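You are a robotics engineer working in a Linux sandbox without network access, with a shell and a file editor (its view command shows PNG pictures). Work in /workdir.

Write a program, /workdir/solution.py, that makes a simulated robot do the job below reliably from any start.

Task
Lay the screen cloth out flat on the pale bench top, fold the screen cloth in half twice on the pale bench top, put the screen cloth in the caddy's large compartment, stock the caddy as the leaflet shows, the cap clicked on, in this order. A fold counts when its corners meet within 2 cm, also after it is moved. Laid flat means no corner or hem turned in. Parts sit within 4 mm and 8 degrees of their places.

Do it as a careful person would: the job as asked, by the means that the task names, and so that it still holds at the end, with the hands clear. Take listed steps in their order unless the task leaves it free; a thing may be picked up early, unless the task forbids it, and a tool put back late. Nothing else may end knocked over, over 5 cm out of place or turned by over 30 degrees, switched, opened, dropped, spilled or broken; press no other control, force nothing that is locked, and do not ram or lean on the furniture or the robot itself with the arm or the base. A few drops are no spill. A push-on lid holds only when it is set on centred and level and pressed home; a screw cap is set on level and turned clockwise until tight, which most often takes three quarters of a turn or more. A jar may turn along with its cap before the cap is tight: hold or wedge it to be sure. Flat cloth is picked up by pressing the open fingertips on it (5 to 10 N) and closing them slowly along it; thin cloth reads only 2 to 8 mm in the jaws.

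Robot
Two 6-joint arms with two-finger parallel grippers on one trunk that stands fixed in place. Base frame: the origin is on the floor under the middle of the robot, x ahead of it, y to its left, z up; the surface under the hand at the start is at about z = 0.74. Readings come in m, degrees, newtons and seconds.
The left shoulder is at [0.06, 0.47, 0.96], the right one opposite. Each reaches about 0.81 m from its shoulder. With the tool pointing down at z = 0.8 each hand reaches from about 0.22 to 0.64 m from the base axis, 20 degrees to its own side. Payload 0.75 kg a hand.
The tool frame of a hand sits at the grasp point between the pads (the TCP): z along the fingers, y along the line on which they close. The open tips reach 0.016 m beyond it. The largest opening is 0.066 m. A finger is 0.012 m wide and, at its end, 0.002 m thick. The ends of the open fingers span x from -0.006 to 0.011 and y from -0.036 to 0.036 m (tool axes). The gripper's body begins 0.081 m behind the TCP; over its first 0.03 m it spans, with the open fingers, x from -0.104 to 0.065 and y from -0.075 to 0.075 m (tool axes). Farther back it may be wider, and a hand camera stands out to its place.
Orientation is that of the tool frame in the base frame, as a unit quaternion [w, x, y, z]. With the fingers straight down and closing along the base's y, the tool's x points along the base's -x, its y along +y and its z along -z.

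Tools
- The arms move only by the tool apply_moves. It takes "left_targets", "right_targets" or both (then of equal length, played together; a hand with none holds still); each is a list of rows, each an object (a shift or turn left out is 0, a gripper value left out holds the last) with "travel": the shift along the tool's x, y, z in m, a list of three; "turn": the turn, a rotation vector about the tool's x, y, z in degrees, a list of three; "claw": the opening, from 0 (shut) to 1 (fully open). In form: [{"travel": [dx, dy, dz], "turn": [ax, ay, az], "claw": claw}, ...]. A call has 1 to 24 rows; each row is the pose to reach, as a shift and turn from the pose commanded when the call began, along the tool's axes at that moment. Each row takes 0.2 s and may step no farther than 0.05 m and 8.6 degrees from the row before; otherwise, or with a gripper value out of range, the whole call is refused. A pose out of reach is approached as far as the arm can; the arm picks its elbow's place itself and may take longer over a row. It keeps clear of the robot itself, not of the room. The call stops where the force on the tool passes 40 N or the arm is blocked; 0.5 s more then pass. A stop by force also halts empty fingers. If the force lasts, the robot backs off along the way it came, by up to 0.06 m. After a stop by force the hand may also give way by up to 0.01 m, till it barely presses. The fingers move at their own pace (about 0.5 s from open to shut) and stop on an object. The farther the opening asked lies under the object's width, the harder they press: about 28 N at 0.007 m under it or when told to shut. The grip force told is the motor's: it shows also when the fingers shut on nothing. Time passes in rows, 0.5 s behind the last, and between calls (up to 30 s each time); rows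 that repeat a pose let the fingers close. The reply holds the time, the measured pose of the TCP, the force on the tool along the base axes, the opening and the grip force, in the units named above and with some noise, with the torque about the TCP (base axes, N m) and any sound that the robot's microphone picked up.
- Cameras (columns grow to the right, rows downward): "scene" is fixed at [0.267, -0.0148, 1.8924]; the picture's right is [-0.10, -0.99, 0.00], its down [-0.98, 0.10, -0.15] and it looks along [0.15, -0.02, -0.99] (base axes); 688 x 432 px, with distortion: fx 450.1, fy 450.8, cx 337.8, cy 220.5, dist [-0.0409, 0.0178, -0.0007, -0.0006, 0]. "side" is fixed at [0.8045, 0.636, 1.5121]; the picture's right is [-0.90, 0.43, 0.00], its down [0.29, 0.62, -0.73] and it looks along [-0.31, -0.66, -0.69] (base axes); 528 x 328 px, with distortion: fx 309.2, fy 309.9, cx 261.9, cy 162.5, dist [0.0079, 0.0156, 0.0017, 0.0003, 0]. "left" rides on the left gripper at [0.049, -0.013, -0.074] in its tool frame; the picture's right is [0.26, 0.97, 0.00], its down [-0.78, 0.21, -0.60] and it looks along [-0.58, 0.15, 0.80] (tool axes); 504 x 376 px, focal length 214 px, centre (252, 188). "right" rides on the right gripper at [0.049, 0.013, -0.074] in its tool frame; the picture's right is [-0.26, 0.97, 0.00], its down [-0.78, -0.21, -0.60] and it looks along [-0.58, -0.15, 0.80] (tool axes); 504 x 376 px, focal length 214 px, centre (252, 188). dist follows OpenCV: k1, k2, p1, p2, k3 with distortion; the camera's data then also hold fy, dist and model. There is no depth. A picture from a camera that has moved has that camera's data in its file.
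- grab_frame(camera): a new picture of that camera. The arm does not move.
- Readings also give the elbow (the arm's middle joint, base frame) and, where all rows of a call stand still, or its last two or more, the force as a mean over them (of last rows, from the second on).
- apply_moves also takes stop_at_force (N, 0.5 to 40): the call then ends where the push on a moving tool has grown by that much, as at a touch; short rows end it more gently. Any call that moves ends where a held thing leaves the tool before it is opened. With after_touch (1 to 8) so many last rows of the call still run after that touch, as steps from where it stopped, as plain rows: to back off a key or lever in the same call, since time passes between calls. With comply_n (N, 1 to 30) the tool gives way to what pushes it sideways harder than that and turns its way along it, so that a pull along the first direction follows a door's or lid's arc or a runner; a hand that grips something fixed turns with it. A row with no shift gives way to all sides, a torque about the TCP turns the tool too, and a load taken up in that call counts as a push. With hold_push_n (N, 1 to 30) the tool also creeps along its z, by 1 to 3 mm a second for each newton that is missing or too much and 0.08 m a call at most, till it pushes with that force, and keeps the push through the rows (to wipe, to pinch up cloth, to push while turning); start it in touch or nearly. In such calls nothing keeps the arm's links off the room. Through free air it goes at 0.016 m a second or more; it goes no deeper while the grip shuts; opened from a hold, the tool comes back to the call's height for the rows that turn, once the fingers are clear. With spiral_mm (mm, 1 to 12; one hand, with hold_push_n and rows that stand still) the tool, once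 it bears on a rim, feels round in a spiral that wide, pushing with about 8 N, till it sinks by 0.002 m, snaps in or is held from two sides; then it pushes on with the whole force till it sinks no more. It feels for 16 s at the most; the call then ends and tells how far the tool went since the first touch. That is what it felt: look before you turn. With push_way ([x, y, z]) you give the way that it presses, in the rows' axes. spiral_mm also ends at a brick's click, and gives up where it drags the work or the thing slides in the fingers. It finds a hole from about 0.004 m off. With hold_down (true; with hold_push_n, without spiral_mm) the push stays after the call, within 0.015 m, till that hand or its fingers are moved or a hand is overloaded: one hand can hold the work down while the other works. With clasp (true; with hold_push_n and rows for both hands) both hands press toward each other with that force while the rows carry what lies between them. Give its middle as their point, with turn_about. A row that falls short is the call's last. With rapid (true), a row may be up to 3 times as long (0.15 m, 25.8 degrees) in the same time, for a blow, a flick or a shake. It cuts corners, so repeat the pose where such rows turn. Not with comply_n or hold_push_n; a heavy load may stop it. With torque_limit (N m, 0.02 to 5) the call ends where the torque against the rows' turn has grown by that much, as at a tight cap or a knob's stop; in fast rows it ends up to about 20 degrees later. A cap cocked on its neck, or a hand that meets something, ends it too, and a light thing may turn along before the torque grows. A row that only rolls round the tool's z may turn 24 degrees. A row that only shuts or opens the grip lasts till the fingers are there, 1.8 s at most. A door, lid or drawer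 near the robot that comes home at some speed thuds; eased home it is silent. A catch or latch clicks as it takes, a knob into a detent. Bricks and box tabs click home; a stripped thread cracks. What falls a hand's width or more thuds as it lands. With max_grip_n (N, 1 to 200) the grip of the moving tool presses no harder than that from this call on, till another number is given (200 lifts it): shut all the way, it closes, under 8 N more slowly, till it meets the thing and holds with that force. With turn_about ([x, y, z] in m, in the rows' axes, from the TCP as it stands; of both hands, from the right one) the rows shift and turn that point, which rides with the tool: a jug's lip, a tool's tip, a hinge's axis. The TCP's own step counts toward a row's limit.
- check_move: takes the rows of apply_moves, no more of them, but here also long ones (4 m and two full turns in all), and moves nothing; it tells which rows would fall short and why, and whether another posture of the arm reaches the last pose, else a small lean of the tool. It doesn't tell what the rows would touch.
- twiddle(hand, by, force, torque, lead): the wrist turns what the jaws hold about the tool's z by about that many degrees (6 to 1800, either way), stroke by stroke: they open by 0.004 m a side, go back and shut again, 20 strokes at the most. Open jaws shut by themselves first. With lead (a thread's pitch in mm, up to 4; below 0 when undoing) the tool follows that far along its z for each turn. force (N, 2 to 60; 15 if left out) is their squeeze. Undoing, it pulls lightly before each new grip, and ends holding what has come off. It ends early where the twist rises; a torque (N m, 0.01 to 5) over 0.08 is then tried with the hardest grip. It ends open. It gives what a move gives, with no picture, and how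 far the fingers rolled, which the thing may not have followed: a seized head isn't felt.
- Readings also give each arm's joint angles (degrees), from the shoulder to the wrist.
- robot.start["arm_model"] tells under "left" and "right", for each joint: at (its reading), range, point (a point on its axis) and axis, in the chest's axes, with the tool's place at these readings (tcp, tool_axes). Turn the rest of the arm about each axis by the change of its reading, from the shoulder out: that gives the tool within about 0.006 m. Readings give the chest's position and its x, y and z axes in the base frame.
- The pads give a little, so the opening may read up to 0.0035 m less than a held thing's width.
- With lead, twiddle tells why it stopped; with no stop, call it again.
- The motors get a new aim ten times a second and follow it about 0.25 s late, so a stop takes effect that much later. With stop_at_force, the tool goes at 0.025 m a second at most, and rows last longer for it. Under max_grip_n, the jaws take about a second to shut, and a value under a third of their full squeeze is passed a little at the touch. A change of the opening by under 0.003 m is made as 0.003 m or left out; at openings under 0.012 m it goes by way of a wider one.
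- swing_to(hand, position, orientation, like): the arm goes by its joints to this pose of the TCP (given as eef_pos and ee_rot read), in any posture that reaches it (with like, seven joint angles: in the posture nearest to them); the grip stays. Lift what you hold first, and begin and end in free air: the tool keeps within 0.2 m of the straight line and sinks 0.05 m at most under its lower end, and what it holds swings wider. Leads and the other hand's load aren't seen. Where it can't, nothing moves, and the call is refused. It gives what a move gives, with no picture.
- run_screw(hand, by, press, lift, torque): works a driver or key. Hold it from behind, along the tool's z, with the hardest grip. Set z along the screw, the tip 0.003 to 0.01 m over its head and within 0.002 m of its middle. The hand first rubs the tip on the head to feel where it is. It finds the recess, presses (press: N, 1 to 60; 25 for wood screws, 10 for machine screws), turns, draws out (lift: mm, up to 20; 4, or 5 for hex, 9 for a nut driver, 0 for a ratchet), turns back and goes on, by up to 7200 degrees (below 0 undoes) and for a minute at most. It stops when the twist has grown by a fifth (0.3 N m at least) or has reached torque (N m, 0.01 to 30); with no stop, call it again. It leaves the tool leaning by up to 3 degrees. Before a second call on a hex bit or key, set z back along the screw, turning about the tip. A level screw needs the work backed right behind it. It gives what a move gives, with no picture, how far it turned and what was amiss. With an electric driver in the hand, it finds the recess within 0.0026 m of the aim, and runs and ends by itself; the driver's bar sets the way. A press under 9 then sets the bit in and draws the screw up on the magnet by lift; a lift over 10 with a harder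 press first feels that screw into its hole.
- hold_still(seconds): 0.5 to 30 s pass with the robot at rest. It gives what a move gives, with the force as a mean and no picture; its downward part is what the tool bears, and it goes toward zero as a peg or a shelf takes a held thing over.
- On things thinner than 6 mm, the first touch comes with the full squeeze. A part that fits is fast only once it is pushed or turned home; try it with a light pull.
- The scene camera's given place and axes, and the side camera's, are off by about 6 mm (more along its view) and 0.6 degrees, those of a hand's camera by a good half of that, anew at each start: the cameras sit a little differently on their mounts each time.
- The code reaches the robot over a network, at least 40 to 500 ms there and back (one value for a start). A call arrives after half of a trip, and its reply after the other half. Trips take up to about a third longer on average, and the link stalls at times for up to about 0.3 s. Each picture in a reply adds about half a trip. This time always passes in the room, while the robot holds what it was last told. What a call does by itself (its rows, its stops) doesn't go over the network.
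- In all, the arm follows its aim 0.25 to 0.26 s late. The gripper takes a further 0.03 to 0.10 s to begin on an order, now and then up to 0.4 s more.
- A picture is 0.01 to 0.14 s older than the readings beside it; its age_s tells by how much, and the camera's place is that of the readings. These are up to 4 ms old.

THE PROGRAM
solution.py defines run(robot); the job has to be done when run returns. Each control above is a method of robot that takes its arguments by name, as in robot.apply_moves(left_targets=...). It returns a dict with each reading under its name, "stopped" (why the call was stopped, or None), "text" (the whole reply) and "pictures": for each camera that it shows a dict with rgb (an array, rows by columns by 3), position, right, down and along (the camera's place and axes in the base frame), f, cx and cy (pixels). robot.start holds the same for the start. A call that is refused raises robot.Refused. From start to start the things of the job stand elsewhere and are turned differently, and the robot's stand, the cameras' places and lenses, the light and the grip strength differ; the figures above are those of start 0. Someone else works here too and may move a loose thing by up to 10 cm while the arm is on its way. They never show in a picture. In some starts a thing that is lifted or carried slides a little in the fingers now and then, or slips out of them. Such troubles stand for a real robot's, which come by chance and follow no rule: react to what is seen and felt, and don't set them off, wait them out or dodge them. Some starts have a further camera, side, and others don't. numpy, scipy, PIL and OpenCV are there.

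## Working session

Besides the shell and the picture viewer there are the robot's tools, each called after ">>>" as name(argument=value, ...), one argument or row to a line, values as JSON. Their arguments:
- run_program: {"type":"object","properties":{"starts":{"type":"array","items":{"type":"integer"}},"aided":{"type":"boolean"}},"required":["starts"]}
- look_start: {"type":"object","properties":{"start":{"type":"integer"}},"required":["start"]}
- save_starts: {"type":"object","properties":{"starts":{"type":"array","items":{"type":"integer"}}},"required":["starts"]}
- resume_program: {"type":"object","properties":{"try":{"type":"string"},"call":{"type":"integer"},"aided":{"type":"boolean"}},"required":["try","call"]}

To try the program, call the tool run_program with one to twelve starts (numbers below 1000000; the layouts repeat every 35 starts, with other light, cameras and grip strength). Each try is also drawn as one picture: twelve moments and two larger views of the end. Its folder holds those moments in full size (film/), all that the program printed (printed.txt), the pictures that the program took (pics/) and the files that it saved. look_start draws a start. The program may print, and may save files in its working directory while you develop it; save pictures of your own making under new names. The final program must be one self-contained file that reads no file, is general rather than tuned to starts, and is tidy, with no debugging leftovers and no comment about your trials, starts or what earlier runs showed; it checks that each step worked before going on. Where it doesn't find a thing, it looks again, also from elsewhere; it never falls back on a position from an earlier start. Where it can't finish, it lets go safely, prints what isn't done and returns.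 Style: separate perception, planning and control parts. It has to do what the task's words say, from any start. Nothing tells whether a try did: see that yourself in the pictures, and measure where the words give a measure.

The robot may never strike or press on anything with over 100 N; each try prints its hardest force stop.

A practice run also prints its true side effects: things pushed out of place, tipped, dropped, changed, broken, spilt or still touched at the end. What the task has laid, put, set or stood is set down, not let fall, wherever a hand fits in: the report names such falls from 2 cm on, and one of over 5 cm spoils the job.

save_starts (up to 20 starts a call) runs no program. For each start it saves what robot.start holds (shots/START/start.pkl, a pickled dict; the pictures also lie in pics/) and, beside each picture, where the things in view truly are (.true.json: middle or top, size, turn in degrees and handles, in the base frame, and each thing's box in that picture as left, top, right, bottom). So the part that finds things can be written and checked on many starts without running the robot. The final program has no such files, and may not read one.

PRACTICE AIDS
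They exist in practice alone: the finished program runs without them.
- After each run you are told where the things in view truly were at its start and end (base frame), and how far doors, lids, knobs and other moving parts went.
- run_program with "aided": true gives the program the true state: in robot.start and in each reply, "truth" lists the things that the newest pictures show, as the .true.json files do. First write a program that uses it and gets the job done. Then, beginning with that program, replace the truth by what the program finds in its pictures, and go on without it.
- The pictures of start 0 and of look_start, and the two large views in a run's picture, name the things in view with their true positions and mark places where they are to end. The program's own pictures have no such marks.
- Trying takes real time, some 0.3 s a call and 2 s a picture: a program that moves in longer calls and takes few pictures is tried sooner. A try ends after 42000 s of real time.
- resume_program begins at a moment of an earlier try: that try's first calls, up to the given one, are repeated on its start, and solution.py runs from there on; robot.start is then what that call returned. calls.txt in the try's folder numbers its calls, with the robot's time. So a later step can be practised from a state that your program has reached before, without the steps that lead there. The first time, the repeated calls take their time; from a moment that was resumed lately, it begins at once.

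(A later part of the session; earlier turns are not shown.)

>>> resume_program(
  try="067_start52",
  call=187,
  aided=true,
)

```text
start 52: the program ran to its end; ended at 546 s after 43 calls; force stops 0; side effects: none; picture: runs/069_start52/film.png
truly, at the start (base frame, m): screen cloth middle [0.498, 0.191, 0.757], its own corners [[0.613, 0.16, 0.756], [0.559, 0.209, 0.741], [0.435, 0.287, 0.746], [0.409, 0.077, 0.749]], 30% lying open; pale bench top top [0.645, -0.09, 0.74], turned 90.0 degrees; caddy's large compartment top [0.464, -0.385, 0.744], turned -90.0 degrees; screen cleaner middle [0.488, 0.049, 0.799], turned 48.0 degrees; dusting brush middle [0.33, 0.235, 0.8], turned -90.0 degrees; swab tube middle [0.362, 0.051, 0.785], turned 152.0 degrees; air bulb middle [0.431, 0.303, 0.801], turned -142.0 degrees; pump cap middle [0.274, 0.293, 0.755], turned -122.0 degrees; supplies tray middle [0.33, 0.23, 0.749], turned -90.0 degrees
truly, at the end (base frame, m): screen cloth middle [0.427, -0.113, 0.749], its own corners [[0.531, -0.074, 0.745], [0.381, 0.0, 0.755], [0.476, -0.031, 0.776], [0.524, -0.073, 0.741]], 34% lying open; pale bench top top [0.645, -0.09, 0.74], turned 90.0 degrees; caddy's large compartment top [0.464, -0.385, 0.744], turned -90.0 degrees; screen cleaner middle [0.549, 0.464, 0.799], turned 93.0 degrees; dusting brush middle [0.33, 0.235, 0.8], turned -90.0 degrees; swab tube middle [0.488, 0.365, 0.785], turned -162.0 degrees; air bulb middle [0.427, 0.465, 0.801], turned -112.0 degrees; pump cap middle [0.274, 0.293, 0.755], turned -122.0 degrees; supplies tray middle [0.33, 0.23, 0.749], turned -90.0 degrees
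```

```bash
cd /workdir/dev; sh r.sh 300; rm ../view/a.png; H=0.13 python3 z.py 4 '069*/s*_right.jpg' '069*/s*_hang*' '069*/c*.pkl'
```

```text
[189 t443] TR start u [ 147  148 -148 -149] v [146 145 143 143] z [4 1 5 8] max 298 xy 298 top 0.75 w [0.0316, 0.032]
[189 t443] {'D': 0.024, 'at': 0.01, 'b': 0.009}
[189 t443] {'left': Pinch(place=array([ 0.3425, -0.0638]), yaw=-17.376384608754346, tilt=27, opening=0.042, cost=0.0, floor=0.74, roll=0), 'right': Pinch(place=array([ 0.4572, -0.0997]), yaw=-17.376384608754346, tilt=-4, opening=0.042, cost=0.0, floor=0.74, roll=0.0)}
[194 t458] TR down u [ 147  148 -148 -149] v [146 145 143 143] z [4 1 5 8] max 298 xy 298 top 0.75 w [0.0316, 0.0415]
[195 t463] swept {'right': (0.0418, [433.4, -92.3], [15.5, -3.2, -0.6], [8.0, 4.0, 7.0])}
[198 t466] TR back u [ 141  143 -149 -151] v [146 147 141 139] z [3 1 5 8] max 294 xy 294 top 0.749 w [0.0316, 0.0418]
[204 t487] pinched {'left': ([342.5, -63.8], -17, 27, 0.0034, [7.8, -5.9, 1.4], 6, 0), 'right': ([457.2, -99.7], -17, -4, 0.002, [3.4, 2.1, 1.5], 8, 0)}
[207 t491] hold [0.0034, 0.002]
[209 t491] TR both u [ 123  128 -131 -125] v [138 140 139 144] z [3 1 5 6] max 259 xy 259 top 0.793 w [0.0034, 0.002]
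[211 t494] TR hang u [  8 -37 -18 -17] v [140  89  -4 140] z [44 10  1 43] max 152 xy 146 top 0.931 w [0.0034, 0.002]
[219 t514] LAYERS u [143 175 177 146] v [ 61  10 -71  67] z [ 1 37 13  6] max 141 top 0.78 share 1.20 [176.0, 191.5]
[223 t531] hold [0.0024]
[230 t544] LAYERS u [148 180 193 148] v [ 59   4 -95  66] z [ 1 36 15  5] max 168 top 0.778 share 1.28 [194.6, 194.8]
[230 t544] real 186.70858597755432
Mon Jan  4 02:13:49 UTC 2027
```

View /workdir/view/a.png

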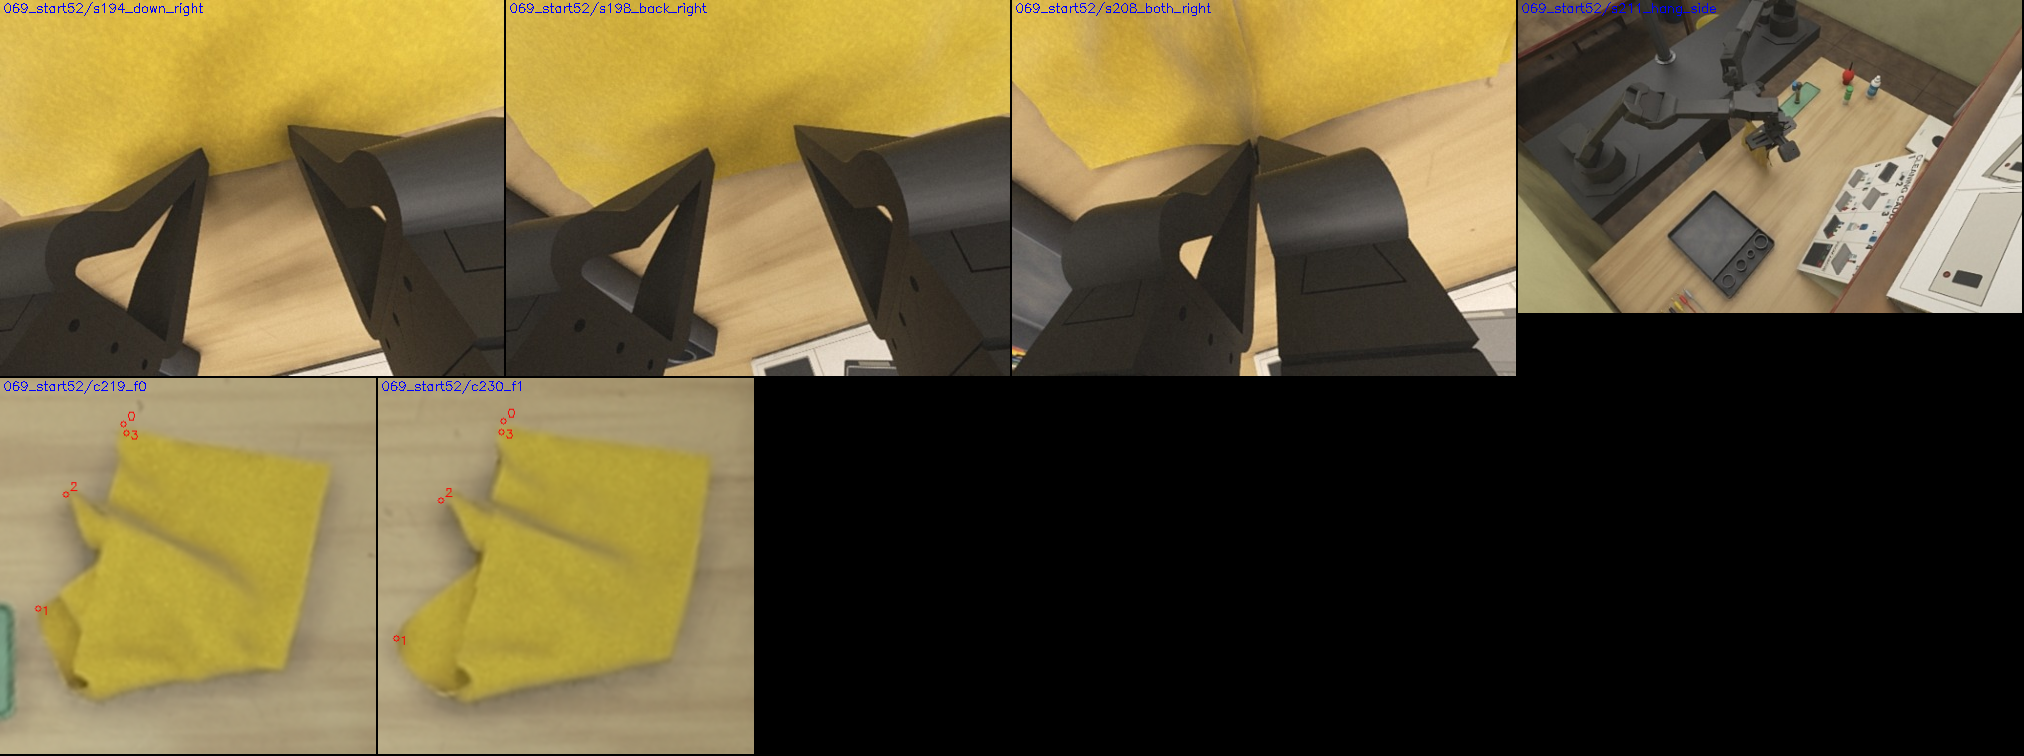

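```bash
cd /workdir/dev; python3 - <<'E'
s=open('t13.py').read()
a=s.index("        come_down(rig,{'right':g}"); b=s.index("        pinch(rig,grips)")
s=s[:a]+"""        pinch(rig,{'right':g},5.0,0.018); see(rig,'T',['right']); h=replace(g,place=g.place-V['D']*inward)
        rig.move('right',h.above(0.018),h.above(0.006),speed=0.08); rig.grip({'right':LET_GO}); rig.move('right',h.above(0.05),g.above(0.05)); see(rig,'back',['right'])
        look_at_cloth(rig,bench)
"""+s[b:]
s=s.replace("D=0.024,at=0.010,b=0.009","D=0.035,at=0.012,b=0.008")
open('t13.py','w').write(s)
E
python3 build.py dbg.py x3.py t13.py
```

```text
(no output)
```

>>> resume_program(
  try="067_start52",
  call=187,
  aided=true,
)

```text
start 52: the program ran to its end; ended at 507 s after 29 calls; force stops 0; side effects: none; picture: runs/070_start52/film.png
truly, at the start (base frame, m): screen cloth middle [0.498, 0.191, 0.757], its own corners [[0.613, 0.16, 0.756], [0.559, 0.209, 0.741], [0.435, 0.287, 0.746], [0.409, 0.077, 0.749]], 30% lying open; pale bench top top [0.645, -0.09, 0.74], turned 90.0 degrees; caddy's large compartment top [0.464, -0.385, 0.744], turned -90.0 degrees; screen cleaner middle [0.488, 0.049, 0.799], turned 48.0 degrees; dusting brush middle [0.33, 0.235, 0.8], turned -90.0 degrees; swab tube middle [0.362, 0.051, 0.785], turned 152.0 degrees; air bulb middle [0.431, 0.303, 0.801], turned -142.0 degrees; pump cap middle [0.274, 0.293, 0.755], turned -122.0 degrees; supplies tray middle [0.33, 0.23, 0.749], turned -90.0 degrees
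truly, at the end (base frame, m): screen cloth middle [0.389, -0.083, 0.743], its own corners [[0.502, 0.021, 0.748], [0.502, 0.02, 0.745], [0.418, -0.236, 0.741], [0.414, -0.235, 0.743]], 48% lying open; pale bench top top [0.645, -0.09, 0.74], turned 90.0 degrees; caddy's large compartment top [0.464, -0.385, 0.744], turned -90.0 degrees; screen cleaner middle [0.549, 0.464, 0.799], turned 93.0 degrees; dusting brush middle [0.33, 0.235, 0.8], turned -90.0 degrees; swab tube middle [0.488, 0.365, 0.785], turned -162.0 degrees; air bulb middle [0.427, 0.465, 0.801], turned -112.0 degrees; pump cap middle [0.274, 0.293, 0.755], turned -122.0 degrees; cleaning caddy middle [0.5, -0.385, 0.758], turned -90.0 degrees; supplies tray middle [0.33, 0.23, 0.749], turned -90.0 degrees; caddy leaflet middle [0.806, -0.076, 0.873], turned -83.0 degrees
```

```bash
cd /workdir/dev; sh r.sh 250 | grep -v Pinch; rm ../view/a.png; H=0.16 python3 z.py 4 '070*/s*_right.jpg' '070*/s*_hang*' '070*/c*.pkl'
```

```text
[189 t443] TR start u [ 147  148 -148 -149] v [146 145 143 143] z [4 1 5 8] max 298 xy 298 top 0.75 w [0.0316, 0.032]
[189 t443] {'D': 0.035, 'at': 0.012, 'b': 0.008}
[195 t463] pinched {'right': ([454.4, -98.8], -17, 0, 0.0051, [1.2, 1.2, 2.4], 5, 0)}
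[197 t466] hold [0.0051]
[198 t466] TR T u [ 128  129 -131 -132] v [160 159 157 157] z [3 1 5 8] max 261 xy 261 top 0.775 w [0.0316, 0.0051]
[202 t473] TR back u [ 130  130 -124 -125] v [138 143 146 146] z [3 1 5 8] max 255 xy 255 top 0.764 w [0.0316, 0.032]
[213 t503] pinched {'left': ([342.5, -63.8], -17, 27, 0.0034, [7.3, -6.3, 1.3], 4, 0), 'right': ([458.2, -100.0], -17, 0, 0.0, [-1.3, -1.2, -0.3], 7, 0)}
[216 t507] Traceback (most recent call last):
  File "solution.py", line 3456, in run
    pinch(rig,grips); see(rig,'both',['right','side'])
    ~~~~~^^^^^^^^^^^
  File "solution.py", line 2474, in pinch
    raise Mishap("the fingers have not caught the cloth")
<run_path>.Mishap: the fingers have not caught the cloth

[216 t507] real 118.83440041542053
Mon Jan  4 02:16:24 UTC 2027
```

View /workdir/view/a.png

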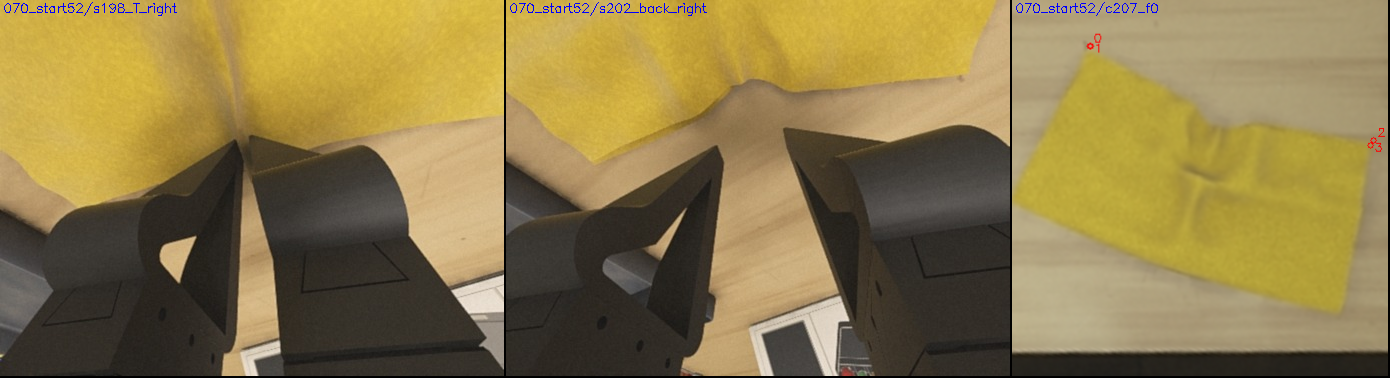

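```bash
cd /workdir/dev; cat > t14.py <<'E'
def probe(rig,bench,at,force,op,tilt=0,rows=None):
    setup(bench); closed, opposite = (bench.cloth.side_facing(sign * bench.fold_faces)[0] for sign in (1, -1)); inward = unit(opposite - closed)
    opposite=opposite+bench.cloth.depth(opposite)[0]*inward; s='right'; A=rig.arms[s]; rt=direction(heading(inward)-90)
    g=Pinch(opposite-at*inward,heading(inward),tilt,op); C0=tc()[ORD[0],:2]; mv=lambda:np.round(1000*(tc()[ORD[0],:2]-C0)@rt*[-1,-1,1,1]).astype(int)
    come_down(rig,{s:g},(0.014,0.009,0.005,0.003)); bear_down(rig,[s],force); f0=A.force[2]; e=mm((A.pose.tip-g.above(0).tip)@rot_z(g.yaw))
    rows=rows or max(8, round(op/0.0055))
    rig.play({s:[A.goal.shifted(UP*0.0002*(r%2)) for r in range(rows+3)]},{s:np.linspace(op,0,rows+1)[1:]})
    w=A.width; m=mv()
    rig.play({s:[A.goal.shifted(UP*0.0002*(r%2)) for r in range(10)]},{s:np.linspace(0,op,9)[1:]}); lift_off(rig,[s],0.025)
    log('PROBE at %d f %g op %d tilt %d rows %d | F %.0f err %s w %.1f moved T %s B %s'%(1000*at,force,1000*op,tilt,rows,f0,e,1000*w,m[[0,3]],m[[1,2]]),'left',mv(),'dv',np.round(1000*(C0[[1,2]]-C0[[0,3]])@inward))
    look_at_cloth(rig,bench)
PROBES=[(0.012,5,0.042),(0.012,2,0.042),(0.006,5,0.042),(0.024,5,0.042),(0.012,10,0.042),(0.012,5,0.048),(0.012,5,0.034),(0.012,5,0.042,0,2),(0.012,18,0.042),(0.006,5,0.042,12),(0.036,5,0.042),(0.012,1,0.042),(0.012,5,0.042)]
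def run(robot):
    rig=begin(robot,'067_start52/st2_187.pkl')
    try:
        bench=Bench(rig.look('scene',2)); bench.fold_faces=rig.extra['faces']
        for p in PROBES: probe(rig,bench,*p)
    except Exception: log(traceback.format_exc())
    log('real',time.time()-T0)
E
python3 build.py dbg.py x3.py t14.py
```

```text
(no output)
```

>>> resume_program(
  try="067_start52",
  call=187,
  aided=true,
)

```text
start 52: the program ran to its end; ended at 912 s after 184 calls; force stops 0; side effects: none; picture: runs/071_start52/film.png
truly, at the start (base frame, m): screen cloth middle [0.498, 0.191, 0.757], its own corners [[0.613, 0.16, 0.756], [0.559, 0.209, 0.741], [0.435, 0.287, 0.746], [0.409, 0.077, 0.749]], 30% lying open; pale bench top top [0.645, -0.09, 0.74], turned 90.0 degrees; caddy's large compartment top [0.464, -0.385, 0.744], turned -90.0 degrees; screen cleaner middle [0.488, 0.049, 0.799], turned 48.0 degrees; dusting brush middle [0.33, 0.235, 0.8], turned -90.0 degrees; swab tube middle [0.362, 0.051, 0.785], turned 152.0 degrees; air bulb middle [0.431, 0.303, 0.801], turned -142.0 degrees; pump cap middle [0.274, 0.293, 0.755], turned -122.0 degrees; supplies tray middle [0.33, 0.23, 0.749], turned -90.0 degrees
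truly, at the end (base frame, m): screen cloth middle [0.422, -0.104, 0.744], its own corners [[0.539, -0.014, 0.748], [0.539, -0.012, 0.746], [0.428, -0.263, 0.741], [0.461, -0.238, 0.741]], 49% lying open; pale bench top top [0.645, -0.09, 0.74], turned 90.0 degrees; caddy's large compartment top [0.464, -0.385, 0.744], turned -90.0 degrees; screen cleaner middle [0.549, 0.464, 0.799], turned 93.0 degrees; dusting brush middle [0.33, 0.235, 0.8], turned -90.0 degrees; swab tube middle [0.488, 0.365, 0.785], turned -162.0 degrees; air bulb middle [0.427, 0.465, 0.801], turned -112.0 degrees; pump cap middle [0.274, 0.293, 0.755], turned -122.0 degrees; supplies tray middle [0.33, 0.23, 0.749], turned -90.0 degrees
```

```bash
cd /workdir/dev; sh r.sh 250
```

```text
[198 t469] PROBE at 12 f 5 op 42 tilt 0 rows 8 | F 6 err [-1.2, -1.6, 2.4] w 6.1 moved T [18 15] B [18 15] left [3 7 4 4] dv [-1.  0.]
[212 t504] PROBE at 12 f 2 op 42 tilt 0 rows 8 | F 5 err [0.7, -0.5, 2.1] w 6.5 moved T [13 12] B [11 12] left [-1 -2  9  9] dv [2. 0.]
[226 t540] PROBE at 6 f 5 op 42 tilt 0 rows 8 | F 7 err [1.8, -1.3, 2.1] w 8.2 moved T [20  8] B [17  7] left [6 4 5 7] dv [ 3. -1.]
[240 t576] PROBE at 24 f 5 op 42 tilt 0 rows 8 | F 5 err [0.9, 0.6, 2.1] w 4.4 moved T [26  4] B [16  4] left [ 4 -5  3  3] dv [ 2. -1.]
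[254 t612] PROBE at 12 f 10 op 42 tilt 0 rows 8 | F 11 err [0.0, -0.6, 2.0] w 9.9 moved T [20  2] B [12  1] left [ 5 -1  0  2] dv [-4.  0.]
[268 t648] PROBE at 12 f 5 op 48 tilt 0 rows 9 | F 8 err [1.5, -0.3, 2.1] w 10.5 moved T [21  0] B [16  0] left [ 2 -2 -1 -1] dv [-8. -2.]
[282 t684] PROBE at 12 f 5 op 34 tilt 0 rows 8 | F 6 err [0.6, 0.3, 2.2] w 9.9 moved T [11 -1] B [ 0 -1] left [ 4 -5 -1 -1] dv [-9. -2.]
[296 t719] PROBE at 12 f 5 op 42 tilt 0 rows 2 | F 9 err [1.4, 0.0, 2.0] w 4.4 moved T [15  7] B [22  6] left [-1  3 -2 -1] dv [17. -3.]
[310 t756] PROBE at 12 f 18 op 42 tilt 0 rows 8 | F 17 err [1.6, 1.9, 2.1] w 3.7 moved T [18  6] B [27  6] left [1 5 5 5] dv [18. -2.]
[324 t792] PROBE at 6 f 5 op 42 tilt 12 rows 8 | F 7 err [0.1, -1.4, 2.2] w 3.1 moved T [13  3] B [14  3] left [-4 -7  3  3] dv [20. -2.]
[338 t829] PROBE at 36 f 5 op 42 tilt 0 rows 8 | F 7 err [0.7, -0.2, 1.5] w 3.7 moved T [15  7] B [22  7] left [-3  3  7  6] dv [19. -2.]
[352 t865] PROBE at 12 f 1 op 42 tilt 0 rows 8 | F 3 err [0.8, -0.5, 2.5] w 4.4 moved T [14  3] B [13  3] left [-2 -5  2  3] dv [21. -1.]
[366 t901] PROBE at 12 f 5 op 42 tilt 0 rows 8 | F 6 err [1.7, 0.4, 2.2] w 3.7 moved T [12  1] B [12  2] left [-1 -3  1  1] dv [21. -2.]
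[371 t910] real 714.9665637016296
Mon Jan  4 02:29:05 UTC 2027
```

```bash
cd /workdir/dev; cat > t13.py <<'E'
V=dict(at=0.013,op=0.042,F=5.0)
def direct(rig,bench):
    setup(bench); tr('start'); E=rig.errors; log(V)
    closed, opposite = (bench.cloth.side_facing(sign * bench.fold_faces)[0] for sign in (1, -1)); inward = unit(opposite - closed)
    opposite=opposite+bench.cloth.depth(opposite)[0]*inward
    near = bench.corner[0] + 0.18, max(bench.caddy.middle[1] + 0.29, -0.08)
    trail = Trail(drawing_out(FOLD_HANG), sheet_shape(0.125, 0.135), ways_about(-100, range(-131, -90, 8)), near)
    for grips in itertools.islice(spine_grips(E, bench, (closed + 0.012 * inward, opposite-V['at']*inward)), 0, 12, 3):
        if lay := plan_hang_and_lay(E, bench, grips, RIDGE_LIFT, trail, [g.tilt for g in grips.values()], 0.0): break
    grips={s:replace(g,opening=V['op']) for s,g in grips.items()}; g=grips['right']; A=rig.arms['right']
    pinch(rig,grips,V['F'],RIDGE_LIFT); see(rig,'both',['right'])
    for h,op,back in ((0.005,0.042,0.0),(0.0,0.042,0.0),(0.005,0.042,0.008),(0.0,0.05,0.008)):
        if A.width>FOUR_LAYERS: break
        take_ridge(rig,'right',replace(g,opening=op,place=g.place-back*inward),h); rig.move('right',g.above(RIDGE_LIFT),speed=0.08); see(rig,'re',['right'])
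    paths,way=lay; k=int(np.argmax([p.tip[2] for p in paths['left']]))+1
    follow(rig,{s:p[:k] for s,p in paths.items()}); see(rig,'hang',('side',))
    follow(rig,{s:p[k:] for s,p in paths.items()}); slip_out(rig,SIDES); bench.fold_faces=direction(way); look_at_cloth(rig,bench); layers(bench,ORD[0])
    drag_to(rig,bench,bench.compartment().place((0,0.2)),-95,[(0.09,0.08,45),(0.03,0.045,45),(0,0.013,45)])
def run(robot):
    rig=begin(robot,ST)
    try:
        bench=Bench(rig.look('scene',2)); bench.fold_faces=rig.extra['faces']; direct(rig,bench)
    except Exception: log(traceback.format_exc())
    log('real',time.time()-T0)
E
echo "ST='067_start52/st2_187.pkl'" > var.py; python3 build.py dbg.py x3.py t13.py var.py; ls ../runs/055_start*/st2*; grep -H "CHECKPOINT st2" ../runs/05[45]_start*/log.txt ../runs/066*/log.txt | cut -c9-70 | sort -t't' -k6 | head -40
```

```text
../runs/055_start0/st2_296.pkl
../runs/055_start11/st2_314.pkl
../runs/055_start15/st2_238.pkl
../runs/055_start16/st2_395.pkl
../runs/055_start18/st2_361.pkl
../runs/055_start2/st2_282.pkl
../runs/055_start20/st2_210.pkl
../runs/055_start9/st2_270.pkl
066_start23/log.txt:[490 t1081] CHECKPOINT st2_490 real 1577
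066_start26/log.txt:[483 t1083] CHECKPOINT st2_483 real 1647
066_start6/log.txt:[469 t1172] CHECKPOINT st2_469 real 1557
066_start31/log.txt:[620 t1310] CHECKPOINT st2_620 real 1912
055_start20/log.txt:[210 t417] CHECKPOINT st2_210 real 719
055_start15/log.txt:[238 t490] CHECKPOINT st2_238 real 870
066_start27/log.txt:[298 t585] CHECKPOINT st2_298 real 851
066_start25/log.txt:[285 t590] CHECKPOINT st2_285 real 818
054_start24/log.txt:[253 t591] CHECKPOINT st2_253 real 991
055_start9/log.txt:[270 t599] CHECKPOINT st2_270 real 1033
055_start11/log.txt:[314 t641] CHECKPOINT st2_314 real 1154
055_start2/log.txt:[282 t647] CHECKPOINT st2_282 real 1038
054_start4/log.txt:[296 t673] CHECKPOINT st2_296 real 1189
054_start14/log.txt:[322 t691] CHECKPOINT st2_322 real 1166
066_start28/log.txt:[323 t702] CHECKPOINT st2_323 real 971
054_start22/log.txt:[321 t710] CHECKPOINT st2_321 real 1370
055_start0/log.txt:[296 t711] CHECKPOINT st2_296 real 1164
066_start32/log.txt:[354 t732] CHECKPOINT st2_354 real 1003
054_start7/log.txt:[367 t762] CHECKPOINT st2_367 real 1402
054_start3/log.txt:[366 t784] CHECKPOINT st2_366 real 1529
055_start18/log.txt:[361 t812] CHECKPOINT st2_361 real 1294
054_start10/log.txt:[354 t828] CHECKPOINT st2_354 real 1465
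055_start16/log.txt:[395 t921] CHECKPOINT st2_395 real 1512
066_start31/log.txt:[448 t945] CHECKPOINT st2_448 real 1381
054_start19/log.txt:[460 t978] CHECKPOINT st2_460 real 1608
054_start17/log.txt:[466 t985] CHECKPOINT st2_466 real 1593
066_start34/log.txt:[515 t993] CHECKPOINT st2_515 real 1354
```

>>> resume_program(
  try="067_start52",
  call=187,
  aided=true,
)

```text
start 52: the program ran to its end; ended at 520 s after 33 calls; force stops 0; side effects: none; picture: runs/072_start52/film.png
truly, at the start (base frame, m): screen cloth middle [0.498, 0.191, 0.757], its own corners [[0.613, 0.16, 0.756], [0.559, 0.209, 0.741], [0.435, 0.287, 0.746], [0.409, 0.077, 0.749]], 30% lying open; pale bench top top [0.645, -0.09, 0.74], turned 90.0 degrees; caddy's large compartment top [0.464, -0.385, 0.744], turned -90.0 degrees; screen cleaner middle [0.488, 0.049, 0.799], turned 48.0 degrees; dusting brush middle [0.33, 0.235, 0.8], turned -90.0 degrees; swab tube middle [0.362, 0.051, 0.785], turned 152.0 degrees; air bulb middle [0.431, 0.303, 0.801], turned -142.0 degrees; pump cap middle [0.274, 0.293, 0.755], turned -122.0 degrees; supplies tray middle [0.33, 0.23, 0.749], turned -90.0 degrees
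truly, at the end (base frame, m): screen cloth middle [0.442, -0.099, 0.745], its own corners [[0.525, -0.044, 0.746], [0.453, 0.006, 0.75], [0.45, 0.005, 0.741], [0.532, -0.049, 0.741]], 31% lying open; pale bench top top [0.645, -0.09, 0.74], turned 90.0 degrees; caddy's large compartment top [0.464, -0.385, 0.744], turned -90.0 degrees; screen cleaner middle [0.549, 0.464, 0.799], turned 93.0 degrees; dusting brush middle [0.33, 0.235, 0.8], turned -90.0 degrees; swab tube middle [0.488, 0.365, 0.785], turned -162.0 degrees; air bulb middle [0.427, 0.465, 0.801], turned -112.0 degrees; pump cap middle [0.274, 0.293, 0.755], turned -122.0 degrees; supplies tray middle [0.33, 0.23, 0.749], turned -90.0 degrees
```

```bash
cd /workdir/dev; sh r.sh 250
```

```text
[189 t443] TR start u [ 147  148 -148 -149] v [146 145 143 143] z [4 1 5 8] max 298 xy 298 top 0.75 w [0.0316, 0.032]
[189 t443] {'at': 0.013, 'op': 0.042, 'F': 5.0}
[195 t463] pinched {'left': ([338.6, -62.6], -17, 27, 0.0034, [5.8, -5.5, 1.3], 4, 0), 'right': ([453.4, -98.5], -17, -4, 0.0027, [3.9, 0.3, 1.9], 7, 0)}
[198 t467] hold [0.0034, 0.0027]
[199 t467] TR both u [ 132  139 -142 -129] v [137 134 139 147] z [4 1 5 6] max 280 xy 280 top 0.777 w [0.0034, 0.0027]
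[201 t470] TR hang u [ 14  15  -1 -20] v [137  78  84 137] z [40  4 10 41] max 78 xy 69 top 0.931 w [0.0034, 0.0027]
[209 t489] LAYERS u [132 182 185 147] v [73 -9 -7 66] z [ 1  1 10  6] max 97 top 0.769 share 1.15 [176.7, 185.7]
[213 t506] hold [0.0024]
[220 t519] LAYERS u [143 192 194 148] v [ 66 -19 -16  59] z [ 1  1 10  6] max 98 top 0.768 share 1.19 [176.3, 194.1]
[220 t519] real 147.85943794250488
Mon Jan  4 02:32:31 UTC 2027
```

```bash
cd /workdir/dev; python3 - <<'E'
s=open('t13.py').read()
a=s.index("    for h,op,back"); b=s.index("    paths,way=lay")
s=s[:a]+"""    for k,(h,op,back) in enumerate(V['re']):
        if k and A.width>0.003: break
        r=replace(g,opening=op,place=g.place-back*inward); rig.grip({'right':op}); rig.move('right',r.above(max(h,0.003)),speed=0.06)
        if h==0: bear_down(rig,['right'],3.0)
        see(rig,'open',['right']); close_slowly(rig,{'right':r}); tr('shut')
        if h==0: lift_off(rig,['right'],RIDGE_LIFT)
        else: rig.move('right',r.above(RIDGE_LIFT),speed=0.08)
        see(rig,'re',['right'])
"""+s[b:]
s=s.replace("V=dict(at=0.013,op=0.042,F=5.0)","V=dict(at=0.013,op=0.042,F=5.0,re=[(0,0.042,0.003),(0,0.042,0.003)])")
open('t13.py','w').write(s)
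E
python3 build.py dbg.py x3.py t13.py var.py
```

```text
(no output)
```

>>> resume_program(
  try="067_start52",
  call=187,
  aided=true,
)

```text
start 52: the program ran to its end; ended at 533 s after 41 calls; force stops 0; side effects: none; picture: runs/073_start52/film.png
truly, at the start (base frame, m): screen cloth middle [0.498, 0.191, 0.757], its own corners [[0.613, 0.16, 0.756], [0.559, 0.209, 0.741], [0.435, 0.287, 0.746], [0.409, 0.077, 0.749]], 30% lying open; pale bench top top [0.645, -0.09, 0.74], turned 90.0 degrees; caddy's large compartment top [0.464, -0.385, 0.744], turned -90.0 degrees; screen cleaner middle [0.488, 0.049, 0.799], turned 48.0 degrees; dusting brush middle [0.33, 0.235, 0.8], turned -90.0 degrees; swab tube middle [0.362, 0.051, 0.785], turned 152.0 degrees; air bulb middle [0.431, 0.303, 0.801], turned -142.0 degrees; pump cap middle [0.274, 0.293, 0.755], turned -122.0 degrees; supplies tray middle [0.33, 0.23, 0.749], turned -90.0 degrees
truly, at the end (base frame, m): screen cloth middle [0.458, -0.123, 0.744], its own corners [[0.533, -0.06, 0.75], [0.52, -0.044, 0.75], [0.517, -0.042, 0.741], [0.529, -0.059, 0.741]], 27% lying open; pale bench top top [0.645, -0.09, 0.74], turned 90.0 degrees; caddy's large compartment top [0.464, -0.385, 0.744], turned -90.0 degrees; screen cleaner middle [0.549, 0.464, 0.799], turned 93.0 degrees; dusting brush middle [0.33, 0.235, 0.8], turned -90.0 degrees; swab tube middle [0.488, 0.365, 0.785], turned -162.0 degrees; air bulb middle [0.427, 0.465, 0.801], turned -112.0 degrees; pump cap middle [0.274, 0.293, 0.755], turned -122.0 degrees; supplies tray middle [0.33, 0.23, 0.749], turned -90.0 degrees
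```

```bash
cd /workdir/dev; sh r.sh 250;  rm ../view/a.png; H=0.13 python3 z.py 4 '073*/s*_right.jpg' '073*/c*.pkl'
```

```text
[189 t443] TR start u [ 147  148 -148 -149] v [146 145 143 143] z [4 1 5 8] max 298 xy 298 top 0.75 w [0.0316, 0.032]
[189 t443] {'at': 0.013, 'op': 0.042, 'F': 5.0, 're': [(0, 0.042, 0.003), (0, 0.042, 0.003)]}
[195 t463] pinched {'left': ([338.6, -62.6], -17, 27, 0.0048, [6.1, -5.7, 0.8], 6, 0), 'right': ([453.4, -98.5], -17, -4, 0.0041, [3.6, 0.4, 2.0], 7, 0)}
[198 t467] hold [0.0044, 0.0027]
[199 t467] TR both u [ 132  144 -142 -129] v [138 132 139 146] z [3 1 6 7] max 286 xy 286 top 0.779 w [0.0044, 0.0027]
[203 t473] TR open u [ 132  143 -142 -129] v [138 132 139 146] z [3 1 6 8] max 285 xy 285 top 0.776 w [0.0044, 0.0422]
[204 t477] TR shut u [ 115  131 -131 -117] v [148 141 148 155] z [3 1 6 7] max 262 xy 262 top 0.776 w [0.0044, 0.0044]
[207 t479] TR re u [ 115  132 -126 -111] v [148 141 150 157] z [3 1 5 6] max 258 xy 258 top 0.79 w [0.0044, 0.0044]
[209 t482] TR hang u [ 11   2 -13 -15] v [157 147 146 158] z [59 38 43 59] max 32 xy 27 top 0.942 w [0.0044, 0.0044]
[217 t501] LAYERS u [143 164 164 147] v [66 51 55 68] z [ 1  1  9 10] max 25 top 0.767 share 1.07 [151.2, 164.4]
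[221 t519] hold [0.0031]
[228 t532] LAYERS u [146 162 160 145] v [67 55 58 72] z [ 1  1 10 10] max 26 top 0.766 share 1.07 [153.0, 163.0]
[228 t532] real 174.16066074371338
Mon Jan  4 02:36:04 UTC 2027
```

View /workdir/view/a.png

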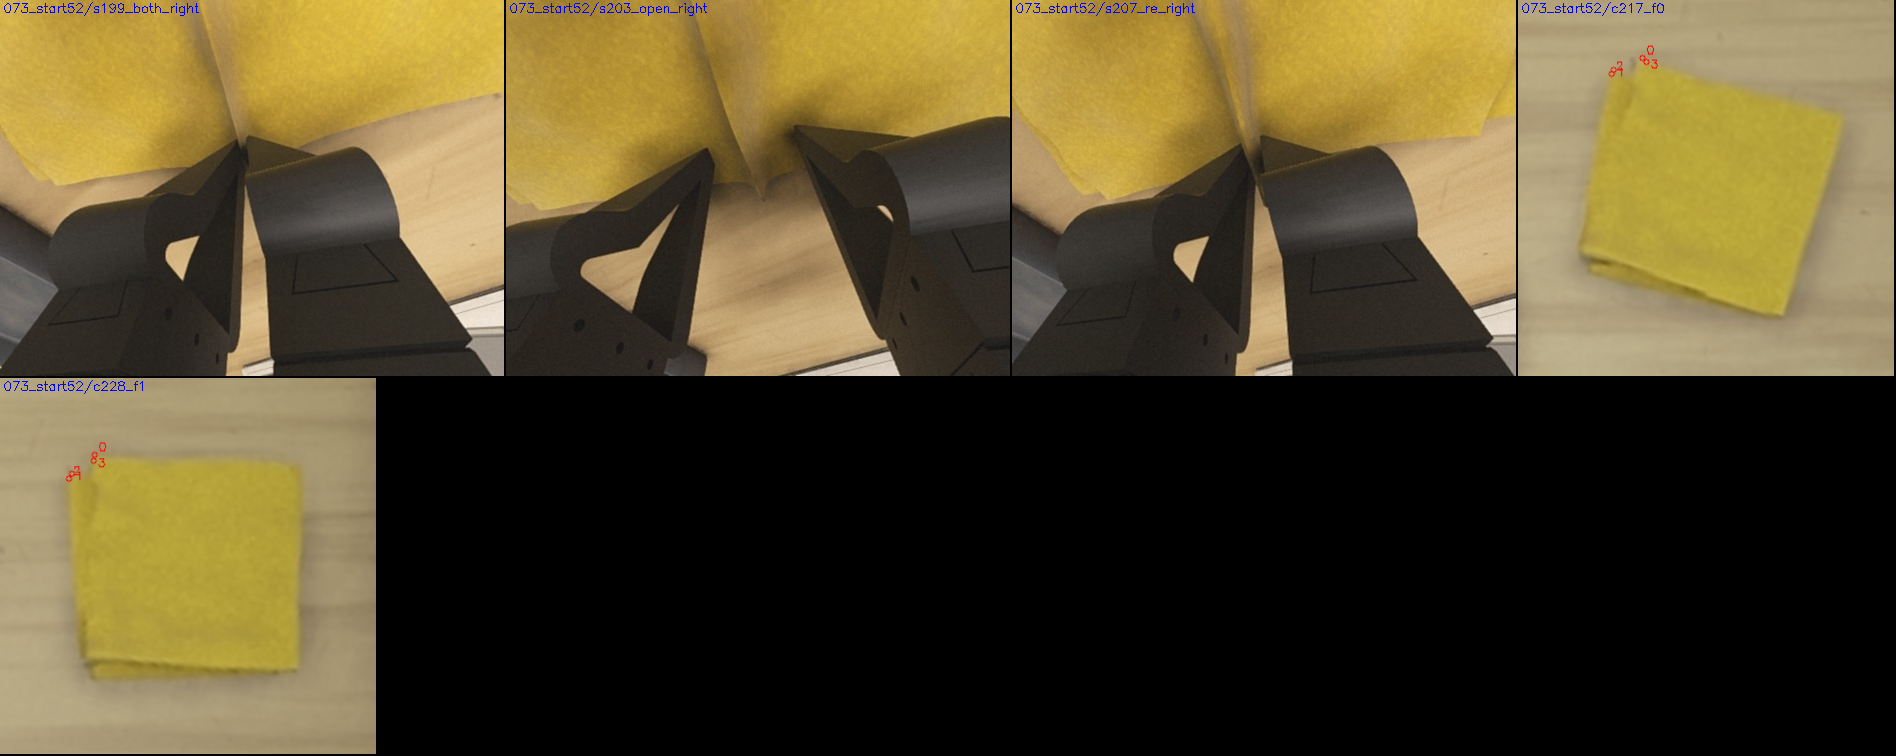

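```bash
cd /workdir; wc -l src/*.py; cat src/64_fold_jobs.py
```

```text
    27 src/00_head.py
   289 src/10_geometry.py
    76 src/20_percept_base.py
   197 src/21_calibration.py
   174 src/22_cloth_view.py
   339 src/23_things_view.py
   159 src/24_bench.py
    84 src/30_plan_base.py
   212 src/31_plan_hands.py
   209 src/32_plan_parts.py
   249 src/33_plan_cloth.py
   124 src/34_plan_folds.py
   268 src/50_control.py
   189 src/51_cloth_skills.py
   221 src/52_part_skills.py
    35 src/60_setup.py
   168 src/62_part_jobs.py
   189 src/63_cloth_jobs.py
    78 src/64_fold_jobs.py
    42 src/70_run.py
  3329 total


# ======================================================================================
# The job: folding the cloth and putting it in the caddy
# ======================================================================================

def fold_once(rig, bench):
    grips, paths, way = needed(plan_first_fold(rig.errors, bench))
    pinch(rig, grips)
    follow(rig, paths)
    slip_out(rig, SIDES)
    bench.fold_faces = direction(way)


def fold_again(rig, bench):
    steps, grip, paths, way = needed(plan_second_fold(rig.errors, bench))
    crease(rig, "right", steps)
    film(rig, "creased", ["side"])  #D
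    join_in(rig, "left", grip)
    film(rig, "both", ["left"])  #D
    follow(rig, paths)
    slip_out(rig, SIDES)
    bench.fold_faces = direction(way)
    look_at_cloth(rig, bench)
    mid_hook(bench)  #D
    if lies_folded(bench.cloth, 2, leeway=0.01):
        draw_by_spine(rig, bench, UP_TO_CADDY)


def draw_by_spine(rig, bench, stations):
    closing, path = needed(plan_spine_draw(rig.errors["right"], bench, stations))
    scoop(rig, "right", closing)
    follow(rig, {"right": path})
    slip_out(rig, ["right"])
    rig.move("right", rig.arms["right"].goal.shifted(UP * (SAFE_Z - rig.arms["right"].goal.tip[2])))
    bench.fold_faces = direction(bench.caddy.yaw - 90)


def put_in_caddy(rig, bench):
    draw_by_spine(rig, bench, INTO_CADDY)


def lies_in_caddy(bench, leeway=0.0):
    return lies_folded(bench.cloth, 2, leeway) and bench.compartment().beside(bench.cloth.points).max() < 0.004


CLOTH_STEPS = [     # what is to be done, how, and what shows that it is done
    ("lay the cloth out flat", lay_flat, lambda bench: lies_flat(bench.cloth)),
    ("fold it in half", fold_once, lambda bench: lies_folded(bench.cloth, 1)),
    ("fold it in half again", fold_again, lambda bench: lies_folded(bench.cloth, 2) and lies_clear(bench)),
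    ("put it in the caddy", put_in_caddy, lies_in_caddy)]


def put_cloth_away(rig, bench, done):
    """Go through the steps on the cloth, noting them in a list. A step that fails is tried again
    if the cloth still lies as before; otherwise the work on the cloth begins anew."""
    look_at_cloth(rig, bench)
    failures = in_a_row = 0
    while len(done) < len(CLOTH_STEPS):
        name, step, shows = CLOTH_STEPS[len(done)]
        try:
            step(rig, bench)
            look_at_cloth(rig, bench)
            log('STEP', name, shows(bench), mm(bench.cloth.box()))  #D
            if not shows(bench):
                raise Mishap("the cloth does not lie as it should")
            done.append(name)
            in_a_row = 0
            stage_hook(rig, bench, len(done))  #D
        except Mishap as mishap:
            log('MISHAP', name, mishap)  #D
            put_down_anyhow(rig, bench)
            look_at_cloth(rig, bench)
            failures, in_a_row = failures + 1, in_a_row + 1
            if failures > 16:
                raise Trouble(mishap)
            if done and (in_a_row > 2 or not CLOTH_STEPS[len(done) - 1][2](bench)):
                done.clear()
```

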